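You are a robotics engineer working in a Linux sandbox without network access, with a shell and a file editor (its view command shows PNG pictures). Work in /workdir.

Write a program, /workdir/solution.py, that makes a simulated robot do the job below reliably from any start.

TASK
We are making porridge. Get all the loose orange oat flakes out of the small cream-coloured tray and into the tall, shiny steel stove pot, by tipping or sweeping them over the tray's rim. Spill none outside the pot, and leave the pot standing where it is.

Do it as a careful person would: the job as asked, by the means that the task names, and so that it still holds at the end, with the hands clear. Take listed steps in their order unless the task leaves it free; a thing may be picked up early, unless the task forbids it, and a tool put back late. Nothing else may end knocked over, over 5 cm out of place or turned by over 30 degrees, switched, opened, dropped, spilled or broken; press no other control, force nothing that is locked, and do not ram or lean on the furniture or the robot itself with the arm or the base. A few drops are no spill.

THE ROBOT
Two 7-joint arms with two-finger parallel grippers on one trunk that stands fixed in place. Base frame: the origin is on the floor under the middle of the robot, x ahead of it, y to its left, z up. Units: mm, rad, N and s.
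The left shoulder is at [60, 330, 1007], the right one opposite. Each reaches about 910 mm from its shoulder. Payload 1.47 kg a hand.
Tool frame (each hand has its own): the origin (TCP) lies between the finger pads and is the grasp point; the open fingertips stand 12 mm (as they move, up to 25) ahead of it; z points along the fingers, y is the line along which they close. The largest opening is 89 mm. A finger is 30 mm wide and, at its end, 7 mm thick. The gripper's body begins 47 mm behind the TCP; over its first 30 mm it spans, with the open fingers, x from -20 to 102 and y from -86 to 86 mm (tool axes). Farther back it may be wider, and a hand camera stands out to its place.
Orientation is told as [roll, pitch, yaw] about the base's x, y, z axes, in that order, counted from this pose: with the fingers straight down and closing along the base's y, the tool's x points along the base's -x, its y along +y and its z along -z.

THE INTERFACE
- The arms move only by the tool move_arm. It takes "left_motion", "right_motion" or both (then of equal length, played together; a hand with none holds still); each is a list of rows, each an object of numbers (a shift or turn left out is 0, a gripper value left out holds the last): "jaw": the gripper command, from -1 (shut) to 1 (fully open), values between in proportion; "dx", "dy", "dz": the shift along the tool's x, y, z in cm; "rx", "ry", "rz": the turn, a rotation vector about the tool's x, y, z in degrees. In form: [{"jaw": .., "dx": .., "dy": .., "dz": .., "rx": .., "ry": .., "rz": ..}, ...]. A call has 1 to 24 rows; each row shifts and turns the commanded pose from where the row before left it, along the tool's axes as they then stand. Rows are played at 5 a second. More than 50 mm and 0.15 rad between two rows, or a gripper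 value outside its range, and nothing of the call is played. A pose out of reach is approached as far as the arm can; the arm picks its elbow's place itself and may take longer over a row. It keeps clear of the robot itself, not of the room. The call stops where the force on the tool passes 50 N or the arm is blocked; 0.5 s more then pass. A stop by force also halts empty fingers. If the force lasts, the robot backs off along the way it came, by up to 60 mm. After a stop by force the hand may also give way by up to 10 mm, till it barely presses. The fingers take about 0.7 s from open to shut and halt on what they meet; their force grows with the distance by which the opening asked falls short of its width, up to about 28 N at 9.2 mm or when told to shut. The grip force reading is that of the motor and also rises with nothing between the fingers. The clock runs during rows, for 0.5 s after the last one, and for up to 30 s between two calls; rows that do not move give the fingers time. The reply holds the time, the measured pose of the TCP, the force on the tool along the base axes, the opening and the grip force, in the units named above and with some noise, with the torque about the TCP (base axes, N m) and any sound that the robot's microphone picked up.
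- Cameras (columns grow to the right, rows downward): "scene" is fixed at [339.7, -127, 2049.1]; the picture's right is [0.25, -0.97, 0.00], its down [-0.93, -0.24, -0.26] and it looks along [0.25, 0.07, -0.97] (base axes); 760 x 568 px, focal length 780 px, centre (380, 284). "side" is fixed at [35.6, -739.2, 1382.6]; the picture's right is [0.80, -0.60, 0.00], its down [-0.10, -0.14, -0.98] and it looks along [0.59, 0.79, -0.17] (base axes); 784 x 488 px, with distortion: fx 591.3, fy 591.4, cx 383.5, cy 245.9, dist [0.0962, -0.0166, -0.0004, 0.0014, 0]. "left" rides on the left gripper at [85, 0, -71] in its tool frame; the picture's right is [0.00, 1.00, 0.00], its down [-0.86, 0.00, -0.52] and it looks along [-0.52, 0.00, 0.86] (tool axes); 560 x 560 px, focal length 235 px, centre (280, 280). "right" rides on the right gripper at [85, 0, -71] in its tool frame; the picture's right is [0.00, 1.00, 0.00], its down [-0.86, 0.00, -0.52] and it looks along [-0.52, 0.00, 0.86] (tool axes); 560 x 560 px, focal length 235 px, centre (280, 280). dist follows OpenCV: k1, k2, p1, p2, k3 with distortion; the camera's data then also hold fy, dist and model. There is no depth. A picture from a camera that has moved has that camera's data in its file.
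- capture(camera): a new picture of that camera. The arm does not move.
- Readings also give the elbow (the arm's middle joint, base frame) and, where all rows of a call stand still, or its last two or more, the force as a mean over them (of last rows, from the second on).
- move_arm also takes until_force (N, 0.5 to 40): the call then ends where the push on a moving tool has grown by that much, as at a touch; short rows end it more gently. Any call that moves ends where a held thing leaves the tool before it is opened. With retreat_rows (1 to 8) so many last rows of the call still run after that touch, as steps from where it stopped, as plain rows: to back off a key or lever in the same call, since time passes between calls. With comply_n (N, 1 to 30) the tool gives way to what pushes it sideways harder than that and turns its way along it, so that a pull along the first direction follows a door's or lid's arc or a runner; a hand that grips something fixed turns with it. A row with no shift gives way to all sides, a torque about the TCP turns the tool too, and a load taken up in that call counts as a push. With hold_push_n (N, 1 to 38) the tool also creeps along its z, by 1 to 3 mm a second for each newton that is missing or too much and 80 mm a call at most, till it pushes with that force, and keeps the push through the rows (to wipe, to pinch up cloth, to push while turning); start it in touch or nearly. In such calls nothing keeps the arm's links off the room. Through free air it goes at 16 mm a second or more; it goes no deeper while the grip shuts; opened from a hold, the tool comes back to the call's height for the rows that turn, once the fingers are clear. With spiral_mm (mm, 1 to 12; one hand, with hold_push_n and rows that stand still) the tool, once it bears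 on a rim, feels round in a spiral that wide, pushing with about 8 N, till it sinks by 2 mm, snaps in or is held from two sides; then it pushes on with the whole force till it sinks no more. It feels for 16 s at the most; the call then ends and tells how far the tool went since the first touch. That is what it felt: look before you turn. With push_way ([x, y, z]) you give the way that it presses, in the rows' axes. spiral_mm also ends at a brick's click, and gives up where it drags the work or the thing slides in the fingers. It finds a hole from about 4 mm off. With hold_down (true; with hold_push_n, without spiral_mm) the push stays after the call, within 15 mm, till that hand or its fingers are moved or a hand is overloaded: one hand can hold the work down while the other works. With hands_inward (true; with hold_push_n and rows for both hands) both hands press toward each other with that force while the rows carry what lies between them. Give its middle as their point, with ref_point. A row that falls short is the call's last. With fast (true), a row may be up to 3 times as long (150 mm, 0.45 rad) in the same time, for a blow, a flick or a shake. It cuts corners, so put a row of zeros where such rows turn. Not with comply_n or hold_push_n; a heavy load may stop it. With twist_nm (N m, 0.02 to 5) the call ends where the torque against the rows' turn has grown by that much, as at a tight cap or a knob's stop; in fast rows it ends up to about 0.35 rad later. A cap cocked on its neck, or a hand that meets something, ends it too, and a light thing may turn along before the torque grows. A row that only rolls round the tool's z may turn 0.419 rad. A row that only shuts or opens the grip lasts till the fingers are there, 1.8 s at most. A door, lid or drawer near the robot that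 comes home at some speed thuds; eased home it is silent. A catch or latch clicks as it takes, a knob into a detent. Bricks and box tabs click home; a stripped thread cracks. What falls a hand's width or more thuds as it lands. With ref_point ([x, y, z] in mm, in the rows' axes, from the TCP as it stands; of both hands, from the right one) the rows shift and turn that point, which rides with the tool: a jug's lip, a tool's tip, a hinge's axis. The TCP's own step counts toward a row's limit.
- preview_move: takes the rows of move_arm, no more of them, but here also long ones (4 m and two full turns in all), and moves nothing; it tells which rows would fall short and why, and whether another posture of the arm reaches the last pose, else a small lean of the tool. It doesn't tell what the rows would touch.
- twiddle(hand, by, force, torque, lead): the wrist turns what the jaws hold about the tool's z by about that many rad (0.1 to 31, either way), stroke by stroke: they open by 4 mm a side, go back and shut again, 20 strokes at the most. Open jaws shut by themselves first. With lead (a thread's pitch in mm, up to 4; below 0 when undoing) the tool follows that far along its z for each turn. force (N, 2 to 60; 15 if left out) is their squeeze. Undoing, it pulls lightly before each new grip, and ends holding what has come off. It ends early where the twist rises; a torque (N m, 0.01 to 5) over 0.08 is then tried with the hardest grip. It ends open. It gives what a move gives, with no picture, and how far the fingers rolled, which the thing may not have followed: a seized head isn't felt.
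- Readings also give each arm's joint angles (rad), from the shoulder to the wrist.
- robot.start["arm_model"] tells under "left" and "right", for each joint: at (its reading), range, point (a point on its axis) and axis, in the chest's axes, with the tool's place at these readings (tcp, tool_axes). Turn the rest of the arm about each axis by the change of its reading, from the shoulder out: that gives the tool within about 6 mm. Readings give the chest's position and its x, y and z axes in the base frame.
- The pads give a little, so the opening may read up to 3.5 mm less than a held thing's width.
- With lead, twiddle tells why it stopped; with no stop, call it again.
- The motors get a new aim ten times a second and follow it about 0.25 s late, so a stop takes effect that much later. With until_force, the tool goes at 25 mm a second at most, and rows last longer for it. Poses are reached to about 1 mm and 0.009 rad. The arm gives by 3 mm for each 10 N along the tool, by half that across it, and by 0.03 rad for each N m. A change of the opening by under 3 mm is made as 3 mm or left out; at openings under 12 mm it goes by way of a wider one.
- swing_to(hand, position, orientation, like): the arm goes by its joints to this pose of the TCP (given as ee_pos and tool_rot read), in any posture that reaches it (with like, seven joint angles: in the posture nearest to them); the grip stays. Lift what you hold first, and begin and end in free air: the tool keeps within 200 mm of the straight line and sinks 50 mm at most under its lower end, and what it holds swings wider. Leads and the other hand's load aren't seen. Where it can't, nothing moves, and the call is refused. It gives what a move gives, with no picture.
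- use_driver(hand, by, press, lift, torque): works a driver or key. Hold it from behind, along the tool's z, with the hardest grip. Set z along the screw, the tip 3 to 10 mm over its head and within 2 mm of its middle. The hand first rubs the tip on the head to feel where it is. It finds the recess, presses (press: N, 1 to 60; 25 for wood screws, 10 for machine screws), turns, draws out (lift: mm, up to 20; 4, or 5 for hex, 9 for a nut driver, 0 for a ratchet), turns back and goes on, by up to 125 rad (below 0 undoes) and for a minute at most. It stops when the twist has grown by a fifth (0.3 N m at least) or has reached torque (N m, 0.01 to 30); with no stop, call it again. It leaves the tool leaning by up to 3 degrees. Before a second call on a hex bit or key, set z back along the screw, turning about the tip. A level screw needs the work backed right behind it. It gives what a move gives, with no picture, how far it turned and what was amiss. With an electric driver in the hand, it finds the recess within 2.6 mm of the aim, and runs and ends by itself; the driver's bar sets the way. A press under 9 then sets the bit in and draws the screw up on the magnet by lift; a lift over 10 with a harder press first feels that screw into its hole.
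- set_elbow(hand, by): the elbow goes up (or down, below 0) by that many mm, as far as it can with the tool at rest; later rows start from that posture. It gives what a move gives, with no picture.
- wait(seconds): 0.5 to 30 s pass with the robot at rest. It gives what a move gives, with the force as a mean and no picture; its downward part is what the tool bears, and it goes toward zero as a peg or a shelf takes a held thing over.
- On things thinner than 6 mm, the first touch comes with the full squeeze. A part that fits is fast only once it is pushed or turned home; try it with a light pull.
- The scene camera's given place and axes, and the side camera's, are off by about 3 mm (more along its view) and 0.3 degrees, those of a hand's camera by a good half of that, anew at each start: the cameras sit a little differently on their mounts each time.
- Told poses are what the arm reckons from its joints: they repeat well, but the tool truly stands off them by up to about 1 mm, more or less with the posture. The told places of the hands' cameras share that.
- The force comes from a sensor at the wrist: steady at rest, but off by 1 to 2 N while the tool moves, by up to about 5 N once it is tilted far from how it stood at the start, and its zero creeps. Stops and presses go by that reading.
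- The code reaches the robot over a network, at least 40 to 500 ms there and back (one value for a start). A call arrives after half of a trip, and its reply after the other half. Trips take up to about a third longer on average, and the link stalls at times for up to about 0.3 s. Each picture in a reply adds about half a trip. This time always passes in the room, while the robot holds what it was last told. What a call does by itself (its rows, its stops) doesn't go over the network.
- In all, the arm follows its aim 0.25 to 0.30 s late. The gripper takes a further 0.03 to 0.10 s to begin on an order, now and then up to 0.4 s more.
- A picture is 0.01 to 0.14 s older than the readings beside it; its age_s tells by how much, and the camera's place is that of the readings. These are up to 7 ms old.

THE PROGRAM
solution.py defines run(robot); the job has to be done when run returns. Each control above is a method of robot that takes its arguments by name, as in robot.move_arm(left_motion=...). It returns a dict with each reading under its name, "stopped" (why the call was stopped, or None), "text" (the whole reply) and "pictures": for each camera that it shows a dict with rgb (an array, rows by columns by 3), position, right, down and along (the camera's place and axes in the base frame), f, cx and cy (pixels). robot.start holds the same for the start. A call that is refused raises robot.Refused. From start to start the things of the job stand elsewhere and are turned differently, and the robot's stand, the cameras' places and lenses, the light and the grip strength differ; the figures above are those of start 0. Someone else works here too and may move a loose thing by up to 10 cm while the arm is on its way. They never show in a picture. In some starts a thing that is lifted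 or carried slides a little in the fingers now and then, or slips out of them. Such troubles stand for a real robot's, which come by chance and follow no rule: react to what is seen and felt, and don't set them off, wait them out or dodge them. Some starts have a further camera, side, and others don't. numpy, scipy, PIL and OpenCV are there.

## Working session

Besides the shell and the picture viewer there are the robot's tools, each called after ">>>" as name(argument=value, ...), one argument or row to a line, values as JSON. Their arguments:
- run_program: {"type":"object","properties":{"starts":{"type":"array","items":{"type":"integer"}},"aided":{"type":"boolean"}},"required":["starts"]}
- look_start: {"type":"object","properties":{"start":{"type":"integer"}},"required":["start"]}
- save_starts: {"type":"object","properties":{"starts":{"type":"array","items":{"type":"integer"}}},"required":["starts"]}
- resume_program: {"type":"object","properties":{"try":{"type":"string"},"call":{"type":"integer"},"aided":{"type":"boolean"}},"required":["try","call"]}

Start 0 reads:
t: 0.0
left_ee_pos: [299.8, 112.2, 1345.0]
left_tool_rot: [0.0, 0.0, -0.002]
left_contact_force: [0.0, 0.0, 0.0]
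left_ft_torque: [0.0, 0.0, 0.0]
left_gripper_width: 88.8
left_finger_force: 0.0
left_joint angles: [0.646, -0.002, 0.091, 0.813, 0.0, 2.328, -2.407]
left_elbow: [98.8, 294.9, 1300.0]
right_ee_pos: [277.8, -159.5, 1345.2]
right_tool_rot: [0.0, 0.0, -0.002]
right_contact_force: [0.0, 0.0, 0.0]
right_ft_torque: [0.0, 0.0, 0.0]
right_gripper_width: 88.8
right_finger_force: 0.0
right_joint angles: [0.805, -0.185, -0.099, 1.019, -0.024, 2.306, -2.45]
right_elbow: [62.0, -334.9, 1305.1]
chest position: [-0.0, 0.1, 1007.1]
chest axes: [[1.0, -0.0004, 0.0], [0.0004, 1.0, 0.0], [0.0, 0.0, 1.0]]
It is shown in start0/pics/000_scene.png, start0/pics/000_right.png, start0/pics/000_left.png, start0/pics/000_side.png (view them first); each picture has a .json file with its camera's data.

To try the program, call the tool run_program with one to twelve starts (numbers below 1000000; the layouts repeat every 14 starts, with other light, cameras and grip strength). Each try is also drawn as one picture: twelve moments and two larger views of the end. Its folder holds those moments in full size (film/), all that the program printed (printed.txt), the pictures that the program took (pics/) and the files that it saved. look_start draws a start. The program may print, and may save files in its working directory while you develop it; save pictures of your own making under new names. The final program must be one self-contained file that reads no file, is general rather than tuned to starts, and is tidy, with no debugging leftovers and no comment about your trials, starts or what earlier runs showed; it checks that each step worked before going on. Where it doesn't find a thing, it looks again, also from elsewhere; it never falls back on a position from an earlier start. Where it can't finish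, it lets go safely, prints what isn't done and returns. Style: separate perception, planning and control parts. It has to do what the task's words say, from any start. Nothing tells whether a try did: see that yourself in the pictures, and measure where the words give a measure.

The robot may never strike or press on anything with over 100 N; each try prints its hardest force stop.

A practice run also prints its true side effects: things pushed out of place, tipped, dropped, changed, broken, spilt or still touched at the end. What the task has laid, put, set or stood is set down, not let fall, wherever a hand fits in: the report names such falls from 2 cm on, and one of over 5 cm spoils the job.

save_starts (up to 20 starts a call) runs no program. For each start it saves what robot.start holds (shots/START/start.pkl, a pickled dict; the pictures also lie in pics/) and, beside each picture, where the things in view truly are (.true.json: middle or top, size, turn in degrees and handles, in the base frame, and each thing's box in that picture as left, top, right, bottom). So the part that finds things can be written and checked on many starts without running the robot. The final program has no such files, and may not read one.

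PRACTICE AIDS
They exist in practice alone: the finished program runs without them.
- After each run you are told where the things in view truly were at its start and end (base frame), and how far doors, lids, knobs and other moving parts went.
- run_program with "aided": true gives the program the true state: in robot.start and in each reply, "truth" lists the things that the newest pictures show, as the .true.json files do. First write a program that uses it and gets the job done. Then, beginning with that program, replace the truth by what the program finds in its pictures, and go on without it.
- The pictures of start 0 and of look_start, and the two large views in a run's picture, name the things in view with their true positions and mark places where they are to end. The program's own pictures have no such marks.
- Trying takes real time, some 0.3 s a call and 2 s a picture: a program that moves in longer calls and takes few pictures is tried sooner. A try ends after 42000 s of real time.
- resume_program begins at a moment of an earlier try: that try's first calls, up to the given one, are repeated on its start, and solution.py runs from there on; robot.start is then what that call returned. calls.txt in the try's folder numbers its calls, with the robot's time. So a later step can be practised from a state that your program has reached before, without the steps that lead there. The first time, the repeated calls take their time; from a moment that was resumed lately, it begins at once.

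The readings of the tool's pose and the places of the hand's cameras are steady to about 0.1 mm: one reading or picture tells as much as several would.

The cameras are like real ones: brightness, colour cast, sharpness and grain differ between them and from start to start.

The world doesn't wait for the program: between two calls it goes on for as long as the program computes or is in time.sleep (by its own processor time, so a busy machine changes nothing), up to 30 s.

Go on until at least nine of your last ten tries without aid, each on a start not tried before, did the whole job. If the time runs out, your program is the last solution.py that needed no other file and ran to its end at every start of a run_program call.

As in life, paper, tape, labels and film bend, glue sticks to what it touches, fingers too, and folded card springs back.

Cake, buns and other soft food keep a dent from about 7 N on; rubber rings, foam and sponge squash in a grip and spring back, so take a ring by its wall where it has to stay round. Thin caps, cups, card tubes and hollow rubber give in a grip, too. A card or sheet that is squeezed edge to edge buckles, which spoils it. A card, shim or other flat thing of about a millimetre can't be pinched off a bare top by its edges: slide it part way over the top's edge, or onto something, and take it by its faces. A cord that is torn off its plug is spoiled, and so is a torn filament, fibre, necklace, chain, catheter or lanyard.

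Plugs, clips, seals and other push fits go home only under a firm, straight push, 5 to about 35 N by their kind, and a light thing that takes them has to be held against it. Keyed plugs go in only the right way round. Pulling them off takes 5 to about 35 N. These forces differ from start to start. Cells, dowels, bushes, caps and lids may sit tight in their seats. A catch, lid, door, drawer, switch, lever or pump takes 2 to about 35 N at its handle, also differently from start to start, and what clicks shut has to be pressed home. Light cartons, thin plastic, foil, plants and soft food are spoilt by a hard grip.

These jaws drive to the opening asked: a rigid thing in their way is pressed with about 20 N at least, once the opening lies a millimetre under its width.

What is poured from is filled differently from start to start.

```bash
cd /workdir; ls -laR . | head -50; cat start0/pics/*.json; nproc; free -g; python3 -V
```

```text
.:
total 16
drwxr-xr-x  4 agent agent 4096 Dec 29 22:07 .
drwxr-xr-x 22 root  root  4096 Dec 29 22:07 ..
drwxr-xr-x  2 agent agent 4096 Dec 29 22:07 pics
drwxr-xr-x  3 agent agent 4096 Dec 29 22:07 start0

./pics:
total 8
drwxr-xr-x 2 agent agent 4096 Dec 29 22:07 .
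drwxr-xr-x 4 agent agent 4096 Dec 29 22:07 ..

./start0:
total 12
drwxr-xr-x 3 agent agent 4096 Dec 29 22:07 .
drwxr-xr-x 4 agent agent 4096 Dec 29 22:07 ..
drwxr-xr-x 2 agent agent 4096 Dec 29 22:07 pics

./start0/pics:
total 2096
drwxr-xr-x 2 agent agent   4096 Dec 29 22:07 .
drwxr-xr-x 3 agent agent   4096 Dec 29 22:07 ..
-rw-r--r-- 1 agent agent    194 Jan  1  1970 000_left.json
-rw-r--r-- 1 agent agent 437695 Jan  1  1970 000_left.png
-rw-r--r-- 1 agent agent    193 Jan  1  1970 000_right.json
-rw-r--r-- 1 agent agent 426558 Jan  1  1970 000_right.png
-rw-r--r-- 1 agent agent    196 Jan  1  1970 000_scene.json
-rw-r--r-- 1 agent agent 703840 Jan  1  1970 000_scene.png
-rw-r--r-- 1 agent agent    268 Jan  1  1970 000_side.json
-rw-r--r-- 1 agent agent 547041 Jan  1  1970 000_side.png
{"position": [215.4, 112.8, 1416.3], "right": [0.0015, 1.0, 0.0004], "down": [0.8561, -0.0015, 0.5167], "along": [0.5167, -0.0004, -0.8561], "f": 235.0, "cx": 280.0, "cy": 280.0, "age_s": 0.091}{"position": [191.9, -160.1, 1416.4], "right": [0.001, 1.0, 0.0014], "down": [0.8561, -0.0016, 0.5169], "along": [0.5169, 0.0007, -0.8561], "f": 235.0, "cx": 280.0, "cy": 280.0, "age_s": 0.099}{"position": [339.7, -127.0, 2049.1], "right": [0.2536, -0.9673, 0.0], "down": [-0.9343, -0.245, -0.2591], "along": [0.2506, 0.0657, -0.9659], "f": 780.3, "cx": 380.0, "cy": 284.0, "age_s": 0.097}{"position": [35.6, -739.2, 1382.6], "right": [0.8, -0.6, 0.0], "down": [-0.1044, -0.1392, -0.9848], "along": [0.5909, 0.7878, -0.174], "f": 591.3, "cx": 383.5, "cy": 245.9, "fy": 591.4, "dist": [0.0962, -0.0166, -0.0004, 0.0014, 0], "model": "radial", "age_s": 0.073}2
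               total        used        free      shared  buff/cache   available
Mem:               3           0           3           0           0           3
Swap:              0           0           0
Python 3.13.15
```

View /workdir/start0/pics/000_scene.png

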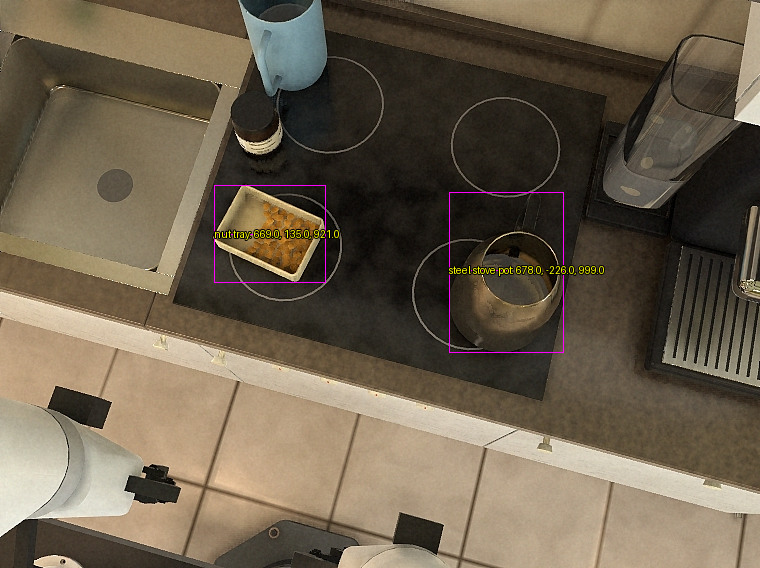

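View /workdir/start0/pics/000_right.png

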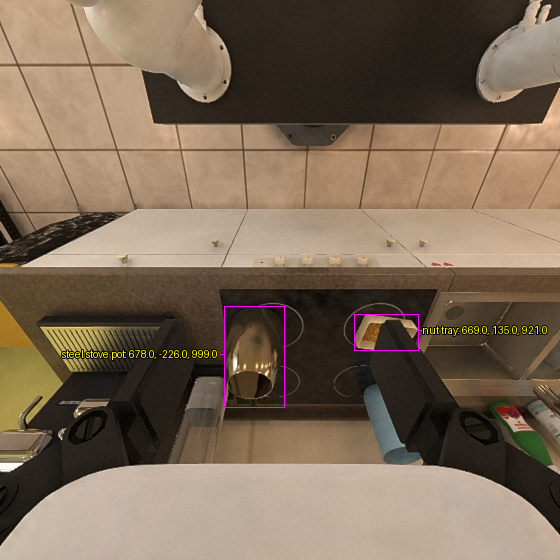

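View /workdir/start0/pics/000_left.png

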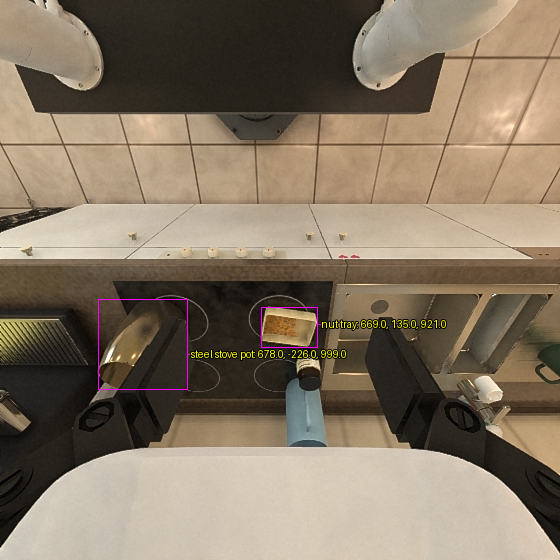

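View /workdir/start0/pics/000_side.png

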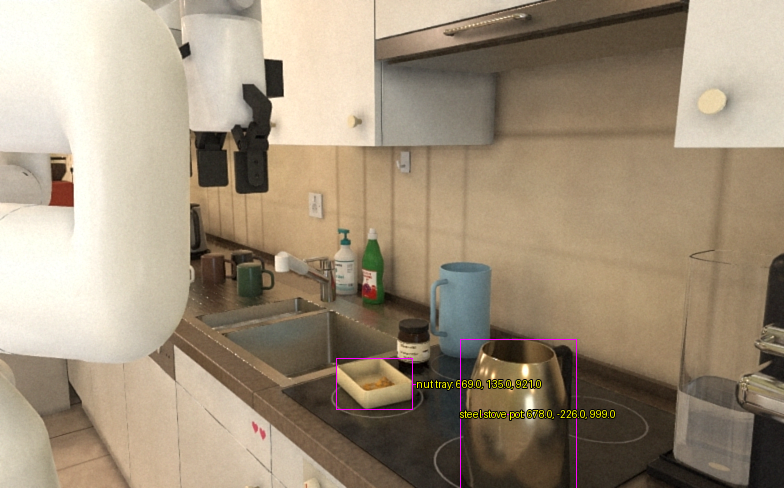

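>>> save_starts(
  starts=[0,1,2,3,4,5,6,7,8,9,10,11,12,13,14,15,16,17,18,19],
)

```text
shots/0: start.pkl, pics/000_scene.true.json, pics/000_right.true.json, pics/000_left.true.json, pics/000_side.true.json
shots/1: start.pkl, pics/000_scene.true.json, pics/000_right.true.json, pics/000_left.true.json, pics/000_side.true.json
shots/2: start.pkl, pics/000_scene.true.json, pics/000_right.true.json, pics/000_left.true.json, pics/000_side.true.json
shots/3: start.pkl, pics/000_scene.true.json, pics/000_right.true.json, pics/000_left.true.json, pics/000_side.true.json
shots/4: start.pkl, pics/000_scene.true.json, pics/000_right.true.json, pics/000_left.true.json, pics/000_side.true.json
shots/5: start.pkl, pics/000_scene.true.json, pics/000_right.true.json, pics/000_left.true.json, pics/000_side.true.json
shots/6: start.pkl, pics/000_scene.true.json, pics/000_right.true.json, pics/000_left.true.json, pics/000_side.true.json
shots/7: start.pkl, pics/000_scene.true.json, pics/000_right.true.json, pics/000_left.true.json, pics/000_side.true.json
shots/8: start.pkl, pics/000_scene.true.json, pics/000_right.true.json, pics/000_left.true.json, pics/000_side.true.json
shots/9: start.pkl, pics/000_scene.true.json, pics/000_right.true.json, pics/000_left.true.json, pics/000_side.true.json
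shots/10: start.pkl, pics/000_scene.true.json, pics/000_right.true.json, pics/000_left.true.json, pics/000_side.true.json
shots/11: start.pkl, pics/000_scene.true.json, pics/000_right.true.json, pics/000_left.true.json, pics/000_side.true.json
shots/12: start.pkl, pics/000_scene.true.json, pics/000_right.true.json, pics/000_left.true.json, pics/000_side.true.json
shots/13: start.pkl, pics/000_scene.true.json, pics/000_right.true.json, pics/000_left.true.json, pics/000_side.true.json
shots/14: start.pkl, pics/000_scene.true.json, pics/000_right.true.json, pics/000_left.true.json, pics/000_side.true.json
shots/15: start.pkl, pics/000_scene.true.json, pics/000_right.true.json, pics/000_left.true.json, pics/000_side.true.json
shots/16: start.pkl, pics/000_scene.true.json, pics/000_right.true.json, pics/000_left.true.json, pics/000_side.true.json
shots/17: start.pkl, pics/000_scene.true.json, pics/000_right.true.json, pics/000_left.true.json, pics/000_side.true.json
shots/18: start.pkl, pics/000_scene.true.json, pics/000_right.true.json, pics/000_left.true.json, pics/000_side.true.json
shots/19: start.pkl, pics/000_scene.true.json, pics/000_right.true.json, pics/000_left.true.json, pics/000_side.true.json
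```

```bash
cd /workdir; ls shots/0 shots/0/pics; cat shots/0/pics/000_scene.true.json; echo; cat shots/0/pics/000_left.true.json; echo; python3 -c "
import pickle
d=pickle.load(open('shots/0/start.pkl','rb'))
for k,v in d.items():
    if k=='pictures':
        for c,p in v.items(): print(c,{a:(b.shape if a=='rgb' else b) for a,b in p.items()})
    else: print(k,repr(v))
"; pip list 2>/dev/null
```

```text
shots/0:
pics
start.pkl

shots/0/pics:
000_left.json
000_left.png
000_left.true.json
000_right.json
000_right.png
000_right.true.json
000_scene.json
000_scene.png
000_scene.true.json
000_side.json
000_side.png
000_side.true.json
{"time_s": 0.0, "things": [{"name": "nut tray", "centre": [669.0, 135.0, 921.0], "size": [140.0, 100.0, 35.0], "yaw": 80.0, "tilt": 0, "foot_top_z": [904.0, 939.0], "box": [214, 185, 325, 282]}, {"name": "steel stove pot", "centre": [678.0, -226.0, 999.0], "size": [197.0, 146.0, 190.0], "yaw": 0.0, "tilt": 0, "foot_top_z": [904.0, 1094.0], "box": [449, 192, 563, 352]}]}
{"time_s": 0.0, "things": [{"name": "nut tray", "centre": [669.0, 135.0, 921.0], "size": [140.0, 100.0, 35.0], "yaw": 80.0, "tilt": 0, "foot_top_z": [904.0, 939.0], "box": [261, 307, 317, 347]}, {"name": "steel stove pot", "centre": [678.0, -226.0, 999.0], "size": [197.0, 146.0, 190.0], "yaw": 0.0, "tilt": 0, "foot_top_z": [904.0, 1094.0], "box": [98, 299, 187, 389]}]}
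stopped None
text 't: 0.0\nleft_ee_pos: [299.8, 112.2, 1345.0]\nleft_tool_rot: [0.0, 0.0, -0.002]\nleft_contact_force: [0.0, 0.0, 0.0]\nleft_ft_torque: [0.0, 0.0, 0.0]\nleft_gripper_width: 88.8\nleft_finger_force: 0.0\nleft_joint angles: [0.646, -0.002, 0.091, 0.813, 0.0, 2.328, -2.407]\nleft_elbow: [98.8, 294.9, 1300.0]\nright_ee_pos: [277.8, -159.5, 1345.2]\nright_tool_rot: [0.0, 0.0, -0.002]\nright_contact_force: [0.0, 0.0, 0.0]\nright_ft_torque: [0.0, 0.0, 0.0]\nright_gripper_width: 88.8\nright_finger_force: 0.0\nright_joint angles: [0.805, -0.185, -0.099, 1.019, -0.024, 2.306, -2.45]\nright_elbow: [62.0, -334.9, 1305.1]\nchest position: [-0.0, 0.1, 1007.1]\nchest axes: [[1.0, -0.0004, 0.0], [0.0004, 1.0, 0.0], [0.0, 0.0, 1.0]]'
t 0.0
left_ee_pos [299.8, 112.2, 1345.0]
left_tool_rot [0.0, 0.0, -0.002]
left_contact_force [0.0, 0.0, 0.0]
left_ft_torque [0.0, 0.0, 0.0]
left_gripper_width 88.8
left_finger_force 0.0
left_joint angles [0.646, -0.002, 0.091, 0.813, 0.0, 2.328, -2.407]
left_elbow [98.8, 294.9, 1300.0]
right_ee_pos [277.8, -159.5, 1345.2]
right_tool_rot [0.0, 0.0, -0.002]
right_contact_force [0.0, 0.0, 0.0]
right_ft_torque [0.0, 0.0, 0.0]
right_gripper_width 88.8
right_finger_force 0.0
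right_joint angles [0.805, -0.185, -0.099, 1.019, -0.024, 2.306, -2.45]
right_elbow [62.0, -334.9, 1305.1]
chest position [-0.0, 0.1, 1007.1]
chest axes [[1.0, -0.0004, 0.0], [0.0004, 1.0, 0.0], [0.0, 0.0, 1.0]]
scene {'position': array([ 339.7, -127. , 2049.1]), 'right': array([ 0.2536, -0.9673,  0.    ]), 'down': array([-0.9343, -0.245 , -0.2591]), 'along': array([ 0.2506,  0.0657, -0.9659]), 'f': 780.3, 'cx': 380.0, 'cy': 284.0, 'age_s': 0.097, 'rgb': (568, 760, 3)}
right {'position': array([ 191.9, -160.1, 1416.4]), 'right': array([0.001 , 1.    , 0.0014]), 'down': array([ 0.8561, -0.0016,  0.5169]), 'along': array([ 5.169e-01,  7.000e-04, -8.561e-01]), 'f': 235.0, 'cx': 280.0, 'cy': 280.0, 'age_s': 0.099, 'rgb': (560, 560, 3)}
left {'position': array([ 215.4,  112.8, 1416.3]), 'right': array([1.5e-03, 1.0e+00, 4.0e-04]), 'down': array([ 0.8561, -0.0015,  0.5167]), 'along': array([ 5.167e-01, -4.000e-04, -8.561e-01]), 'f': 235.0, 'cx': 280.0, 'cy': 280.0, 'age_s': 0.091, 'rgb': (560, 560, 3)}
side {'position': array([  35.6, -739.2, 1382.6]), 'right': array([ 0.8, -0.6,  0. ]), 'down': array([-0.1044, -0.1392, -0.9848]), 'along': array([ 0.5909,  0.7878, -0.174 ]), 'f': 591.3, 'cx': 383.5, 'cy': 245.9, 'fy': 591.4, 'dist': array([ 0.0962, -0.0166, -0.0004,  0.0014,  0.    ]), 'model': 'radial', 'age_s': 0.073, 'rgb': (488, 784, 3)}
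arm_model {'left': {'at': [0.64647, -0.00122, 0.09006, 0.81402, 0.0007, 2.32809, -2.40629], 'range': [[-3.05433, 3.05433], [-2.02458, 2.05949], [-3.05433, 3.05433], [-0.05236, 3.15905], [-3.05433, 3.05433], [-1.65806, 3.10669], [-3.05433, 3.05433]], 'point': [[60.0, 330.0, 0.0], [60.0, 330.0, 0.0], [59.7, 330.2, 293.0], [98.6, 295.0, 293.1], [243.4, 163.6, 584.8], [243.4, 163.6, 584.8], [299.7, 112.5, 487.9]], 'axis': [[0.0, 0.0, -1.0], [0.6024, 0.7982, 0.0], [0.001, -0.0007, -1.0], [0.6717, 0.7408, 0.0001], [-0.538, 0.4879, -0.6874], [0.6721, 0.7405, -0.0004], [-0.0003, 0.0008, 1.0]], 'slides': [False, False, False, False, False, False, False], 'tcp': [299.7, 112.4, 338.1], 'tool_axes': [[-1.0, 0.0017, -0.0003], [0.0017, 1.0, -0.0008], [0.0003, -0.0008, -1.0]]}, 'right': {'at': [0.8046, -0.18413, -0.09966, 1.01857, -0.02461, 2.30541, -2.45009], 'range': [[-3.05433, 3.05433], [-2.02458, 2.05949], [-3.05433, 3.05433], [-0.05236, 3.15905], [-3.05433, 3.05433], [-1.65806, 3.10669], [-3.05433, 3.05433]], 'point': [[60.0, -330.0, 0.0], [60.0, -330.0, 0.0], [22.8, -368.7, 288.0], [62.2, -335.3, 297.6], [219.2, -208.1, 584.8], [219.2, -208.1, 584.8], [277.8, -159.7, 487.9]], 'axis': [[0.0, 0.0, 1.0], [-0.7206, 0.6933, 0.0], [-0.127, -0.132, 0.9831], [-0.6493, 0.7604, 0.0182], [0.5718, 0.4722, 0.6708], [-0.6367, 0.7711, -0.0001], [0.0007, 0.0004, -1.0]], 'slides': [False, False, False, False, False, False, False], 'tcp': [277.9, -159.6, 338.1], 'tool_axes': [[-1.0, 0.0014, -0.0007], [0.0013, 1.0, 0.0004], [0.0007, 0.0004, -1.0]]}}
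```

```bash
cd /workdir; cat > tools_sheet.py <<'E'
import pickle,json,sys,glob,numpy as np,cv2
def load(s): return pickle.load(open(f'shots/{s}/start.pkl','rb'))
def truth(s):
    out={}
    for f in sorted(glob.glob(f'shots/{s}/pics/*.true.json')):
        for t in json.load(open(f))['things']: out[t['name']]=t
    return out
if __name__=='__main__':
    for s in range(20):
        d=load(s);T=truth(s)
        print(s,list(d['pictures']),d['left_ee_pos'],d['right_ee_pos'],d['chest position'],d['pictures']['scene']['position'],d['pictures']['scene']['along'],d['pictures']['scene']['f'])
        for t in T.values(): print('    ',{k:v for k,v in t.items() if k!='box'})
    for n,grp in enumerate([range(0,6),range(6,12),range(12,18)]):
        ims=[]
        for s in grp:
            im=load(s)['pictures']['scene']['rgb'][:,:,::-1].copy()
            im=cv2.resize(im,(760,568))
            cv2.putText(im,str(s),(10,30),0,1,(0,255,0),2);ims.append(im)
        cv2.imwrite(f'sheet{n}.png',np.vstack([np.hstack(ims[i:i+2]) for i in (0,2,4)]))
E
python3 tools_sheet.py
```

```text
0 ['scene', 'right', 'left', 'side'] [299.8, 112.2, 1345.0] [277.8, -159.5, 1345.2] [-0.0, 0.1, 1007.1] [ 339.7 -127.  2049.1] [ 0.2506  0.0657 -0.9659] 780.3
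     {'name': 'nut tray', 'centre': [669.0, 135.0, 921.0], 'size': [140.0, 100.0, 35.0], 'yaw': 80.0, 'tilt': 0, 'foot_top_z': [904.0, 939.0]}
     {'name': 'steel stove pot', 'centre': [678.0, -226.0, 999.0], 'size': [197.0, 146.0, 190.0], 'yaw': 0.0, 'tilt': 0, 'foot_top_z': [904.0, 1094.0]}
1 ['scene', 'right', 'left', 'side'] [281.6, 151.0, 1345.8] [297.1, -120.5, 1344.9] [-0.1, 0.1, 1006.9] [ 736.5   57.4 2009.3] [-0.2844 -0.086  -0.9548] 693.7
     {'name': 'nut tray', 'centre': [634.0, 158.0, 921.0], 'size': [140.0, 100.0, 35.0], 'yaw': 177.0, 'tilt': 0, 'foot_top_z': [904.0, 939.0]}
     {'name': 'steel stove pot', 'centre': [651.0, -119.0, 999.0], 'size': [197.0, 146.0, 190.0], 'yaw': 164.0, 'tilt': 0, 'foot_top_z': [904.0, 1094.0]}
2 ['scene', 'right', 'left', 'side'] [302.6, 105.5, 1344.8] [290.2, -135.4, 1345.1] [0.0, -0.1, 1007.0] [ 690.3 -118.1 2064.1] [-0.1543  0.0854 -0.9843] 560.4
     {'name': 'nut tray', 'centre': [700.0, 103.0, 921.0], 'size': [140.0, 100.0, 35.0], 'yaw': -15.0, 'tilt': 0, 'foot_top_z': [904.0, 939.0]}
     {'name': 'steel stove pot', 'centre': [752.0, -232.0, 999.0], 'size': [197.0, 146.0, 190.0], 'yaw': -152.0, 'tilt': 0, 'foot_top_z': [904.0, 1094.0]}
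3 ['scene', 'right', 'left', 'side'] [285.3, 146.6, 1345.4] [302.0, -106.5, 1345.0] [-0.0, -0.1, 1007.0] [ 628.6  138.8 2024.9] [-0.0259 -0.2106 -0.9772] 749.2
     {'name': 'nut tray', 'centre': [645.0, 152.0, 921.0], 'size': [140.0, 100.0, 35.0], 'yaw': 8.0, 'tilt': 0, 'foot_top_z': [904.0, 939.0]}
     {'name': 'steel stove pot', 'centre': [745.0, -156.0, 999.0], 'size': [197.0, 146.0, 190.0], 'yaw': -85.0, 'tilt': 0, 'foot_top_z': [904.0, 1094.0]}
4 ['scene', 'right', 'left', 'side'] [272.8, 168.7, 1344.4] [303.8, -101.7, 1344.6] [-0.1, 0.0, 1007.1] [ 777.8   47.5 2041. ] [-0.2799 -0.052  -0.9586] 667.9
     {'name': 'nut tray', 'centre': [643.0, 226.0, 921.0], 'size': [140.0, 100.0, 35.0], 'yaw': -51.0, 'tilt': 0, 'foot_top_z': [904.0, 939.0]}
     {'name': 'steel stove pot', 'centre': [740.0, -126.0, 999.0], 'size': [197.0, 146.0, 190.0], 'yaw': -83.0, 'tilt': 0, 'foot_top_z': [904.0, 1094.0]}
5 ['scene', 'right', 'left', 'side'] [307.8, 89.5, 1345.0] [263.3, -181.3, 1344.8] [-0.1, 0.0, 1006.9] [ 788.5 -239.7 2051.1] [-0.2622  0.1599 -0.9517] 573.8
     {'name': 'nut tray', 'centre': [752.0, -3.0, 921.0], 'size': [140.0, 100.0, 35.0], 'yaw': 52.0, 'tilt': 0, 'foot_top_z': [904.0, 939.0]}
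     {'name': 'steel stove pot', 'centre': [780.0, -282.0, 999.0], 'size': [197.0, 146.0, 190.0], 'yaw': 3.0, 'tilt': 0, 'foot_top_z': [904.0, 1094.0]}
6 ['scene', 'right', 'left', 'side'] [299.2, 114.0, 1344.9] [285.3, -145.6, 1344.8] [0.2, 0.0, 1007.1] [ 641.7   29.5 2073.2] [-0.1116 -0.1081 -0.9879] 676.7
     {'name': 'nut tray', 'centre': [678.0, 111.0, 921.0], 'size': [140.0, 100.0, 35.0], 'yaw': -111.0, 'tilt': 0, 'foot_top_z': [904.0, 939.0]}
     {'name': 'steel stove pot', 'centre': [642.0, -202.0, 999.0], 'size': [197.0, 146.0, 190.0], 'yaw': -81.0, 'tilt': 0, 'foot_top_z': [904.0, 1094.0]}
7 ['scene', 'right', 'left', 'side'] [296.6, 121.1, 1345.3] [299.2, -115.0, 1344.9] [-0.0, -0.3, 1007.1] [ 645.4 -258.8 1981.1] [-0.2079  0.3276 -0.9216] 780.3
     {'name': 'nut tray', 'centre': [699.0, 110.0, 921.0], 'size': [140.0, 100.0, 35.0], 'yaw': 87.0, 'tilt': 0, 'foot_top_z': [904.0, 939.0]}
     {'name': 'steel stove pot', 'centre': [690.0, -85.0, 999.0], 'size': [197.0, 146.0, 190.0], 'yaw': 5.0, 'tilt': 0, 'foot_top_z': [904.0, 1094.0]}
8 ['scene', 'right', 'left', 'side'] [284.9, 146.2, 1345.1] [302.5, -104.5, 1344.8] [0.0, -0.1, 1006.8] [ 634.6  141.7 2025.2] [-0.0529 -0.1866 -0.981 ] 704.3
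     {'name': 'nut tray', 'centre': [644.0, 166.0, 921.0], 'size': [140.0, 100.0, 35.0], 'yaw': -65.0, 'tilt': 0, 'foot_top_z': [904.0, 939.0]}
     {'name': 'steel stove pot', 'centre': [718.0, -88.0, 999.0], 'size': [197.0, 146.0, 190.0], 'yaw': -133.0, 'tilt': 0, 'foot_top_z': [904.0, 1094.0]}
9 ['scene', 'right', 'left', 'side'] [433.3, 329.6, 1229.9] [267.9, -176.2, 1345.0] [-0.2, 0.0, 1007.1] [ 660.2  220.6 2005.3] [-0.139  -0.3414 -0.9296] 597.3
     {'name': 'nut tray', 'centre': [637.0, 100.0, 921.0], 'size': [140.0, 100.0, 35.0], 'yaw': -67.0, 'tilt': 0, 'foot_top_z': [904.0, 939.0]}
     {'name': 'steel stove pot', 'centre': [665.0, -258.0, 999.0], 'size': [197.0, 146.0, 190.0], 'yaw': 15.0, 'tilt': 0, 'foot_top_z': [904.0, 1094.0]}
10 ['scene', 'right', 'left', 'side'] [292.5, 131.1, 1344.7] [286.0, -142.8, 1344.3] [-0.1, 0.0, 1006.9] [ 590.2  162.5 2023.7] [-0.0483 -0.214  -0.9756] 780.3
     {'name': 'nut tray', 'centre': [687.0, 100.0, 921.0], 'size': [140.0, 100.0, 35.0], 'yaw': 22.0, 'tilt': 0, 'foot_top_z': [904.0, 939.0]}
     {'name': 'steel stove pot', 'centre': [735.0, -149.0, 999.0], 'size': [197.0, 146.0, 190.0], 'yaw': -42.0, 'tilt': 0, 'foot_top_z': [904.0, 1094.0]}
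11 ['scene', 'right', 'left', 'side'] [302.1, 106.8, 1345.2] [305.1, -97.6, 1343.8] [-0.0, 0.1, 1007.0] [ 781.    69.3 2033.4] [-0.27   -0.0858 -0.959 ] 631.3
     {'name': 'nut tray', 'centre': [733.0, 130.0, 921.0], 'size': [140.0, 100.0, 35.0], 'yaw': 72.0, 'tilt': 0, 'foot_top_z': [904.0, 939.0]}
     {'name': 'steel stove pot', 'centre': [702.0, -90.0, 999.0], 'size': [197.0, 146.0, 190.0], 'yaw': -162.0, 'tilt': 0, 'foot_top_z': [904.0, 1094.0]}
12 ['scene', 'right', 'left', 'side'] [299.1, 115.6, 1344.7] [276.5, -161.0, 1344.7] [-0.1, -0.0, 1007.0] [ 617.8 -370.1 1995.4] [-0.1521  0.3588 -0.9209] 684.3
     {'name': 'nut tray', 'centre': [634.0, 149.0, 921.0], 'size': [140.0, 100.0, 35.0], 'yaw': 18.0, 'tilt': 0, 'foot_top_z': [904.0, 939.0]}
     {'name': 'steel stove pot', 'centre': [697.0, -184.0, 999.0], 'size': [197.0, 146.0, 190.0], 'yaw': 114.0, 'tilt': 0, 'foot_top_z': [904.0, 1094.0]}
13 ['scene', 'right', 'left', 'side'] [289.2, 137.8, 1345.3] [291.3, -132.6, 1345.0] [0.1, 0.1, 1007.2] [ 648.7   33.  2009.1] [-0.1488 -0.119  -0.9817] 637.9
     {'name': 'nut tray', 'centre': [629.0, 149.0, 921.0], 'size': [140.0, 100.0, 35.0], 'yaw': -108.0, 'tilt': 0, 'foot_top_z': [904.0, 939.0]}
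     {'name': 'steel stove pot', 'centre': [753.0, -109.0, 999.0], 'size': [197.0, 146.0, 190.0], 'yaw': -3.0, 'tilt': 0, 'foot_top_z': [904.0, 1094.0]}
14 ['scene', 'right', 'left', 'side'] [296.4, 122.5, 1344.7] [286.3, -142.8, 1344.1] [0.1, -0.1, 1007.0] [ 626.7 -215.8 2049.1] [-0.1505  0.22   -0.9638] 697.8
     {'name': 'nut tray', 'centre': [669.0, 135.0, 921.0], 'size': [140.0, 100.0, 35.0], 'yaw': 80.0, 'tilt': 0, 'foot_top_z': [904.0, 939.0]}
     {'name': 'steel stove pot', 'centre': [678.0, -226.0, 999.0], 'size': [197.0, 146.0, 190.0], 'yaw': 0.0, 'tilt': 0, 'foot_top_z': [904.0, 1094.0]}
15 ['scene', 'right', 'left', 'side'] [287.7, 142.0, 1344.5] [292.4, -131.4, 1344.8] [0.0, -0.1, 1006.9] [ 722.  -147.9 2001.4] [-0.2831  0.2057 -0.9368] 697.4
     {'name': 'nut tray', 'centre': [634.0, 158.0, 921.0], 'size': [140.0, 100.0, 35.0], 'yaw': 177.0, 'tilt': 0, 'foot_top_z': [904.0, 939.0]}
     {'name': 'steel stove pot', 'centre': [651.0, -119.0, 999.0], 'size': [197.0, 146.0, 190.0], 'yaw': 164.0, 'tilt': 0, 'foot_top_z': [904.0, 1094.0]}
16 ['scene', 'right', 'left', 'side'] [294.3, 125.5, 1344.9] [297.3, -119.5, 1344.6] [-0.1, -0.2, 1007.0] [ 677.8  149.  2032.3] [-0.075  -0.2445 -0.9667] 717.6
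     {'name': 'nut tray', 'centre': [700.0, 103.0, 921.0], 'size': [140.0, 100.0, 35.0], 'yaw': -15.0, 'tilt': 0, 'foot_top_z': [904.0, 939.0]}
     {'name': 'steel stove pot', 'centre': [752.0, -232.0, 999.0], 'size': [197.0, 146.0, 190.0], 'yaw': -152.0, 'tilt': 0, 'foot_top_z': [904.0, 1094.0]}
17 ['scene', 'right', 'left', 'side'] [289.0, 138.9, 1345.4] [297.3, -120.5, 1344.5] [0.1, -0.0, 1007.0] [ 592.8 -257.  2009.7] [-0.0867  0.2761 -0.9572] 685.1
     {'name': 'nut tray', 'centre': [645.0, 152.0, 921.0], 'size': [140.0, 100.0, 35.0], 'yaw': 8.0, 'tilt': 0, 'foot_top_z': [904.0, 939.0]}
     {'name': 'steel stove pot', 'centre': [745.0, -156.0, 999.0], 'size': [197.0, 146.0, 190.0], 'yaw': -85.0, 'tilt': 0, 'foot_top_z': [904.0, 1094.0]}
18 ['scene', 'right', 'left', 'side'] [275.7, 163.1, 1344.7] [310.5, -76.0, 1345.1] [0.0, 0.1, 1007.0] [ 677.4 -275.  2001.9] [-0.1915  0.3268 -0.9255] 651.5
     {'name': 'nut tray', 'centre': [643.0, 226.0, 921.0], 'size': [140.0, 100.0, 35.0], 'yaw': -51.0, 'tilt': 0, 'foot_top_z': [904.0, 939.0]}
     {'name': 'steel stove pot', 'centre': [740.0, -125.0, 999.0], 'size': [197.0, 146.0, 190.0], 'yaw': -83.0, 'tilt': 0, 'foot_top_z': [904.0, 1094.0]}
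19 ['scene', 'right', 'left', 'side'] [309.2, 83.7, 1345.2] [256.6, -192.0, 1345.0] [-0.0, 0.1, 1007.1] [ 749.6 -414.3 2024.5] [-0.2502  0.3358 -0.9081] 642.2
     {'name': 'nut tray', 'centre': [752.0, -3.0, 921.0], 'size': [140.0, 100.0, 35.0], 'yaw': 52.0, 'tilt': 0, 'foot_top_z': [904.0, 939.0]}
     {'name': 'steel stove pot', 'centre': [780.0, -282.0, 999.0], 'size': [197.0, 146.0, 190.0], 'yaw': 3.0, 'tilt': 0, 'foot_top_z': [904.0, 1094.0]}
```

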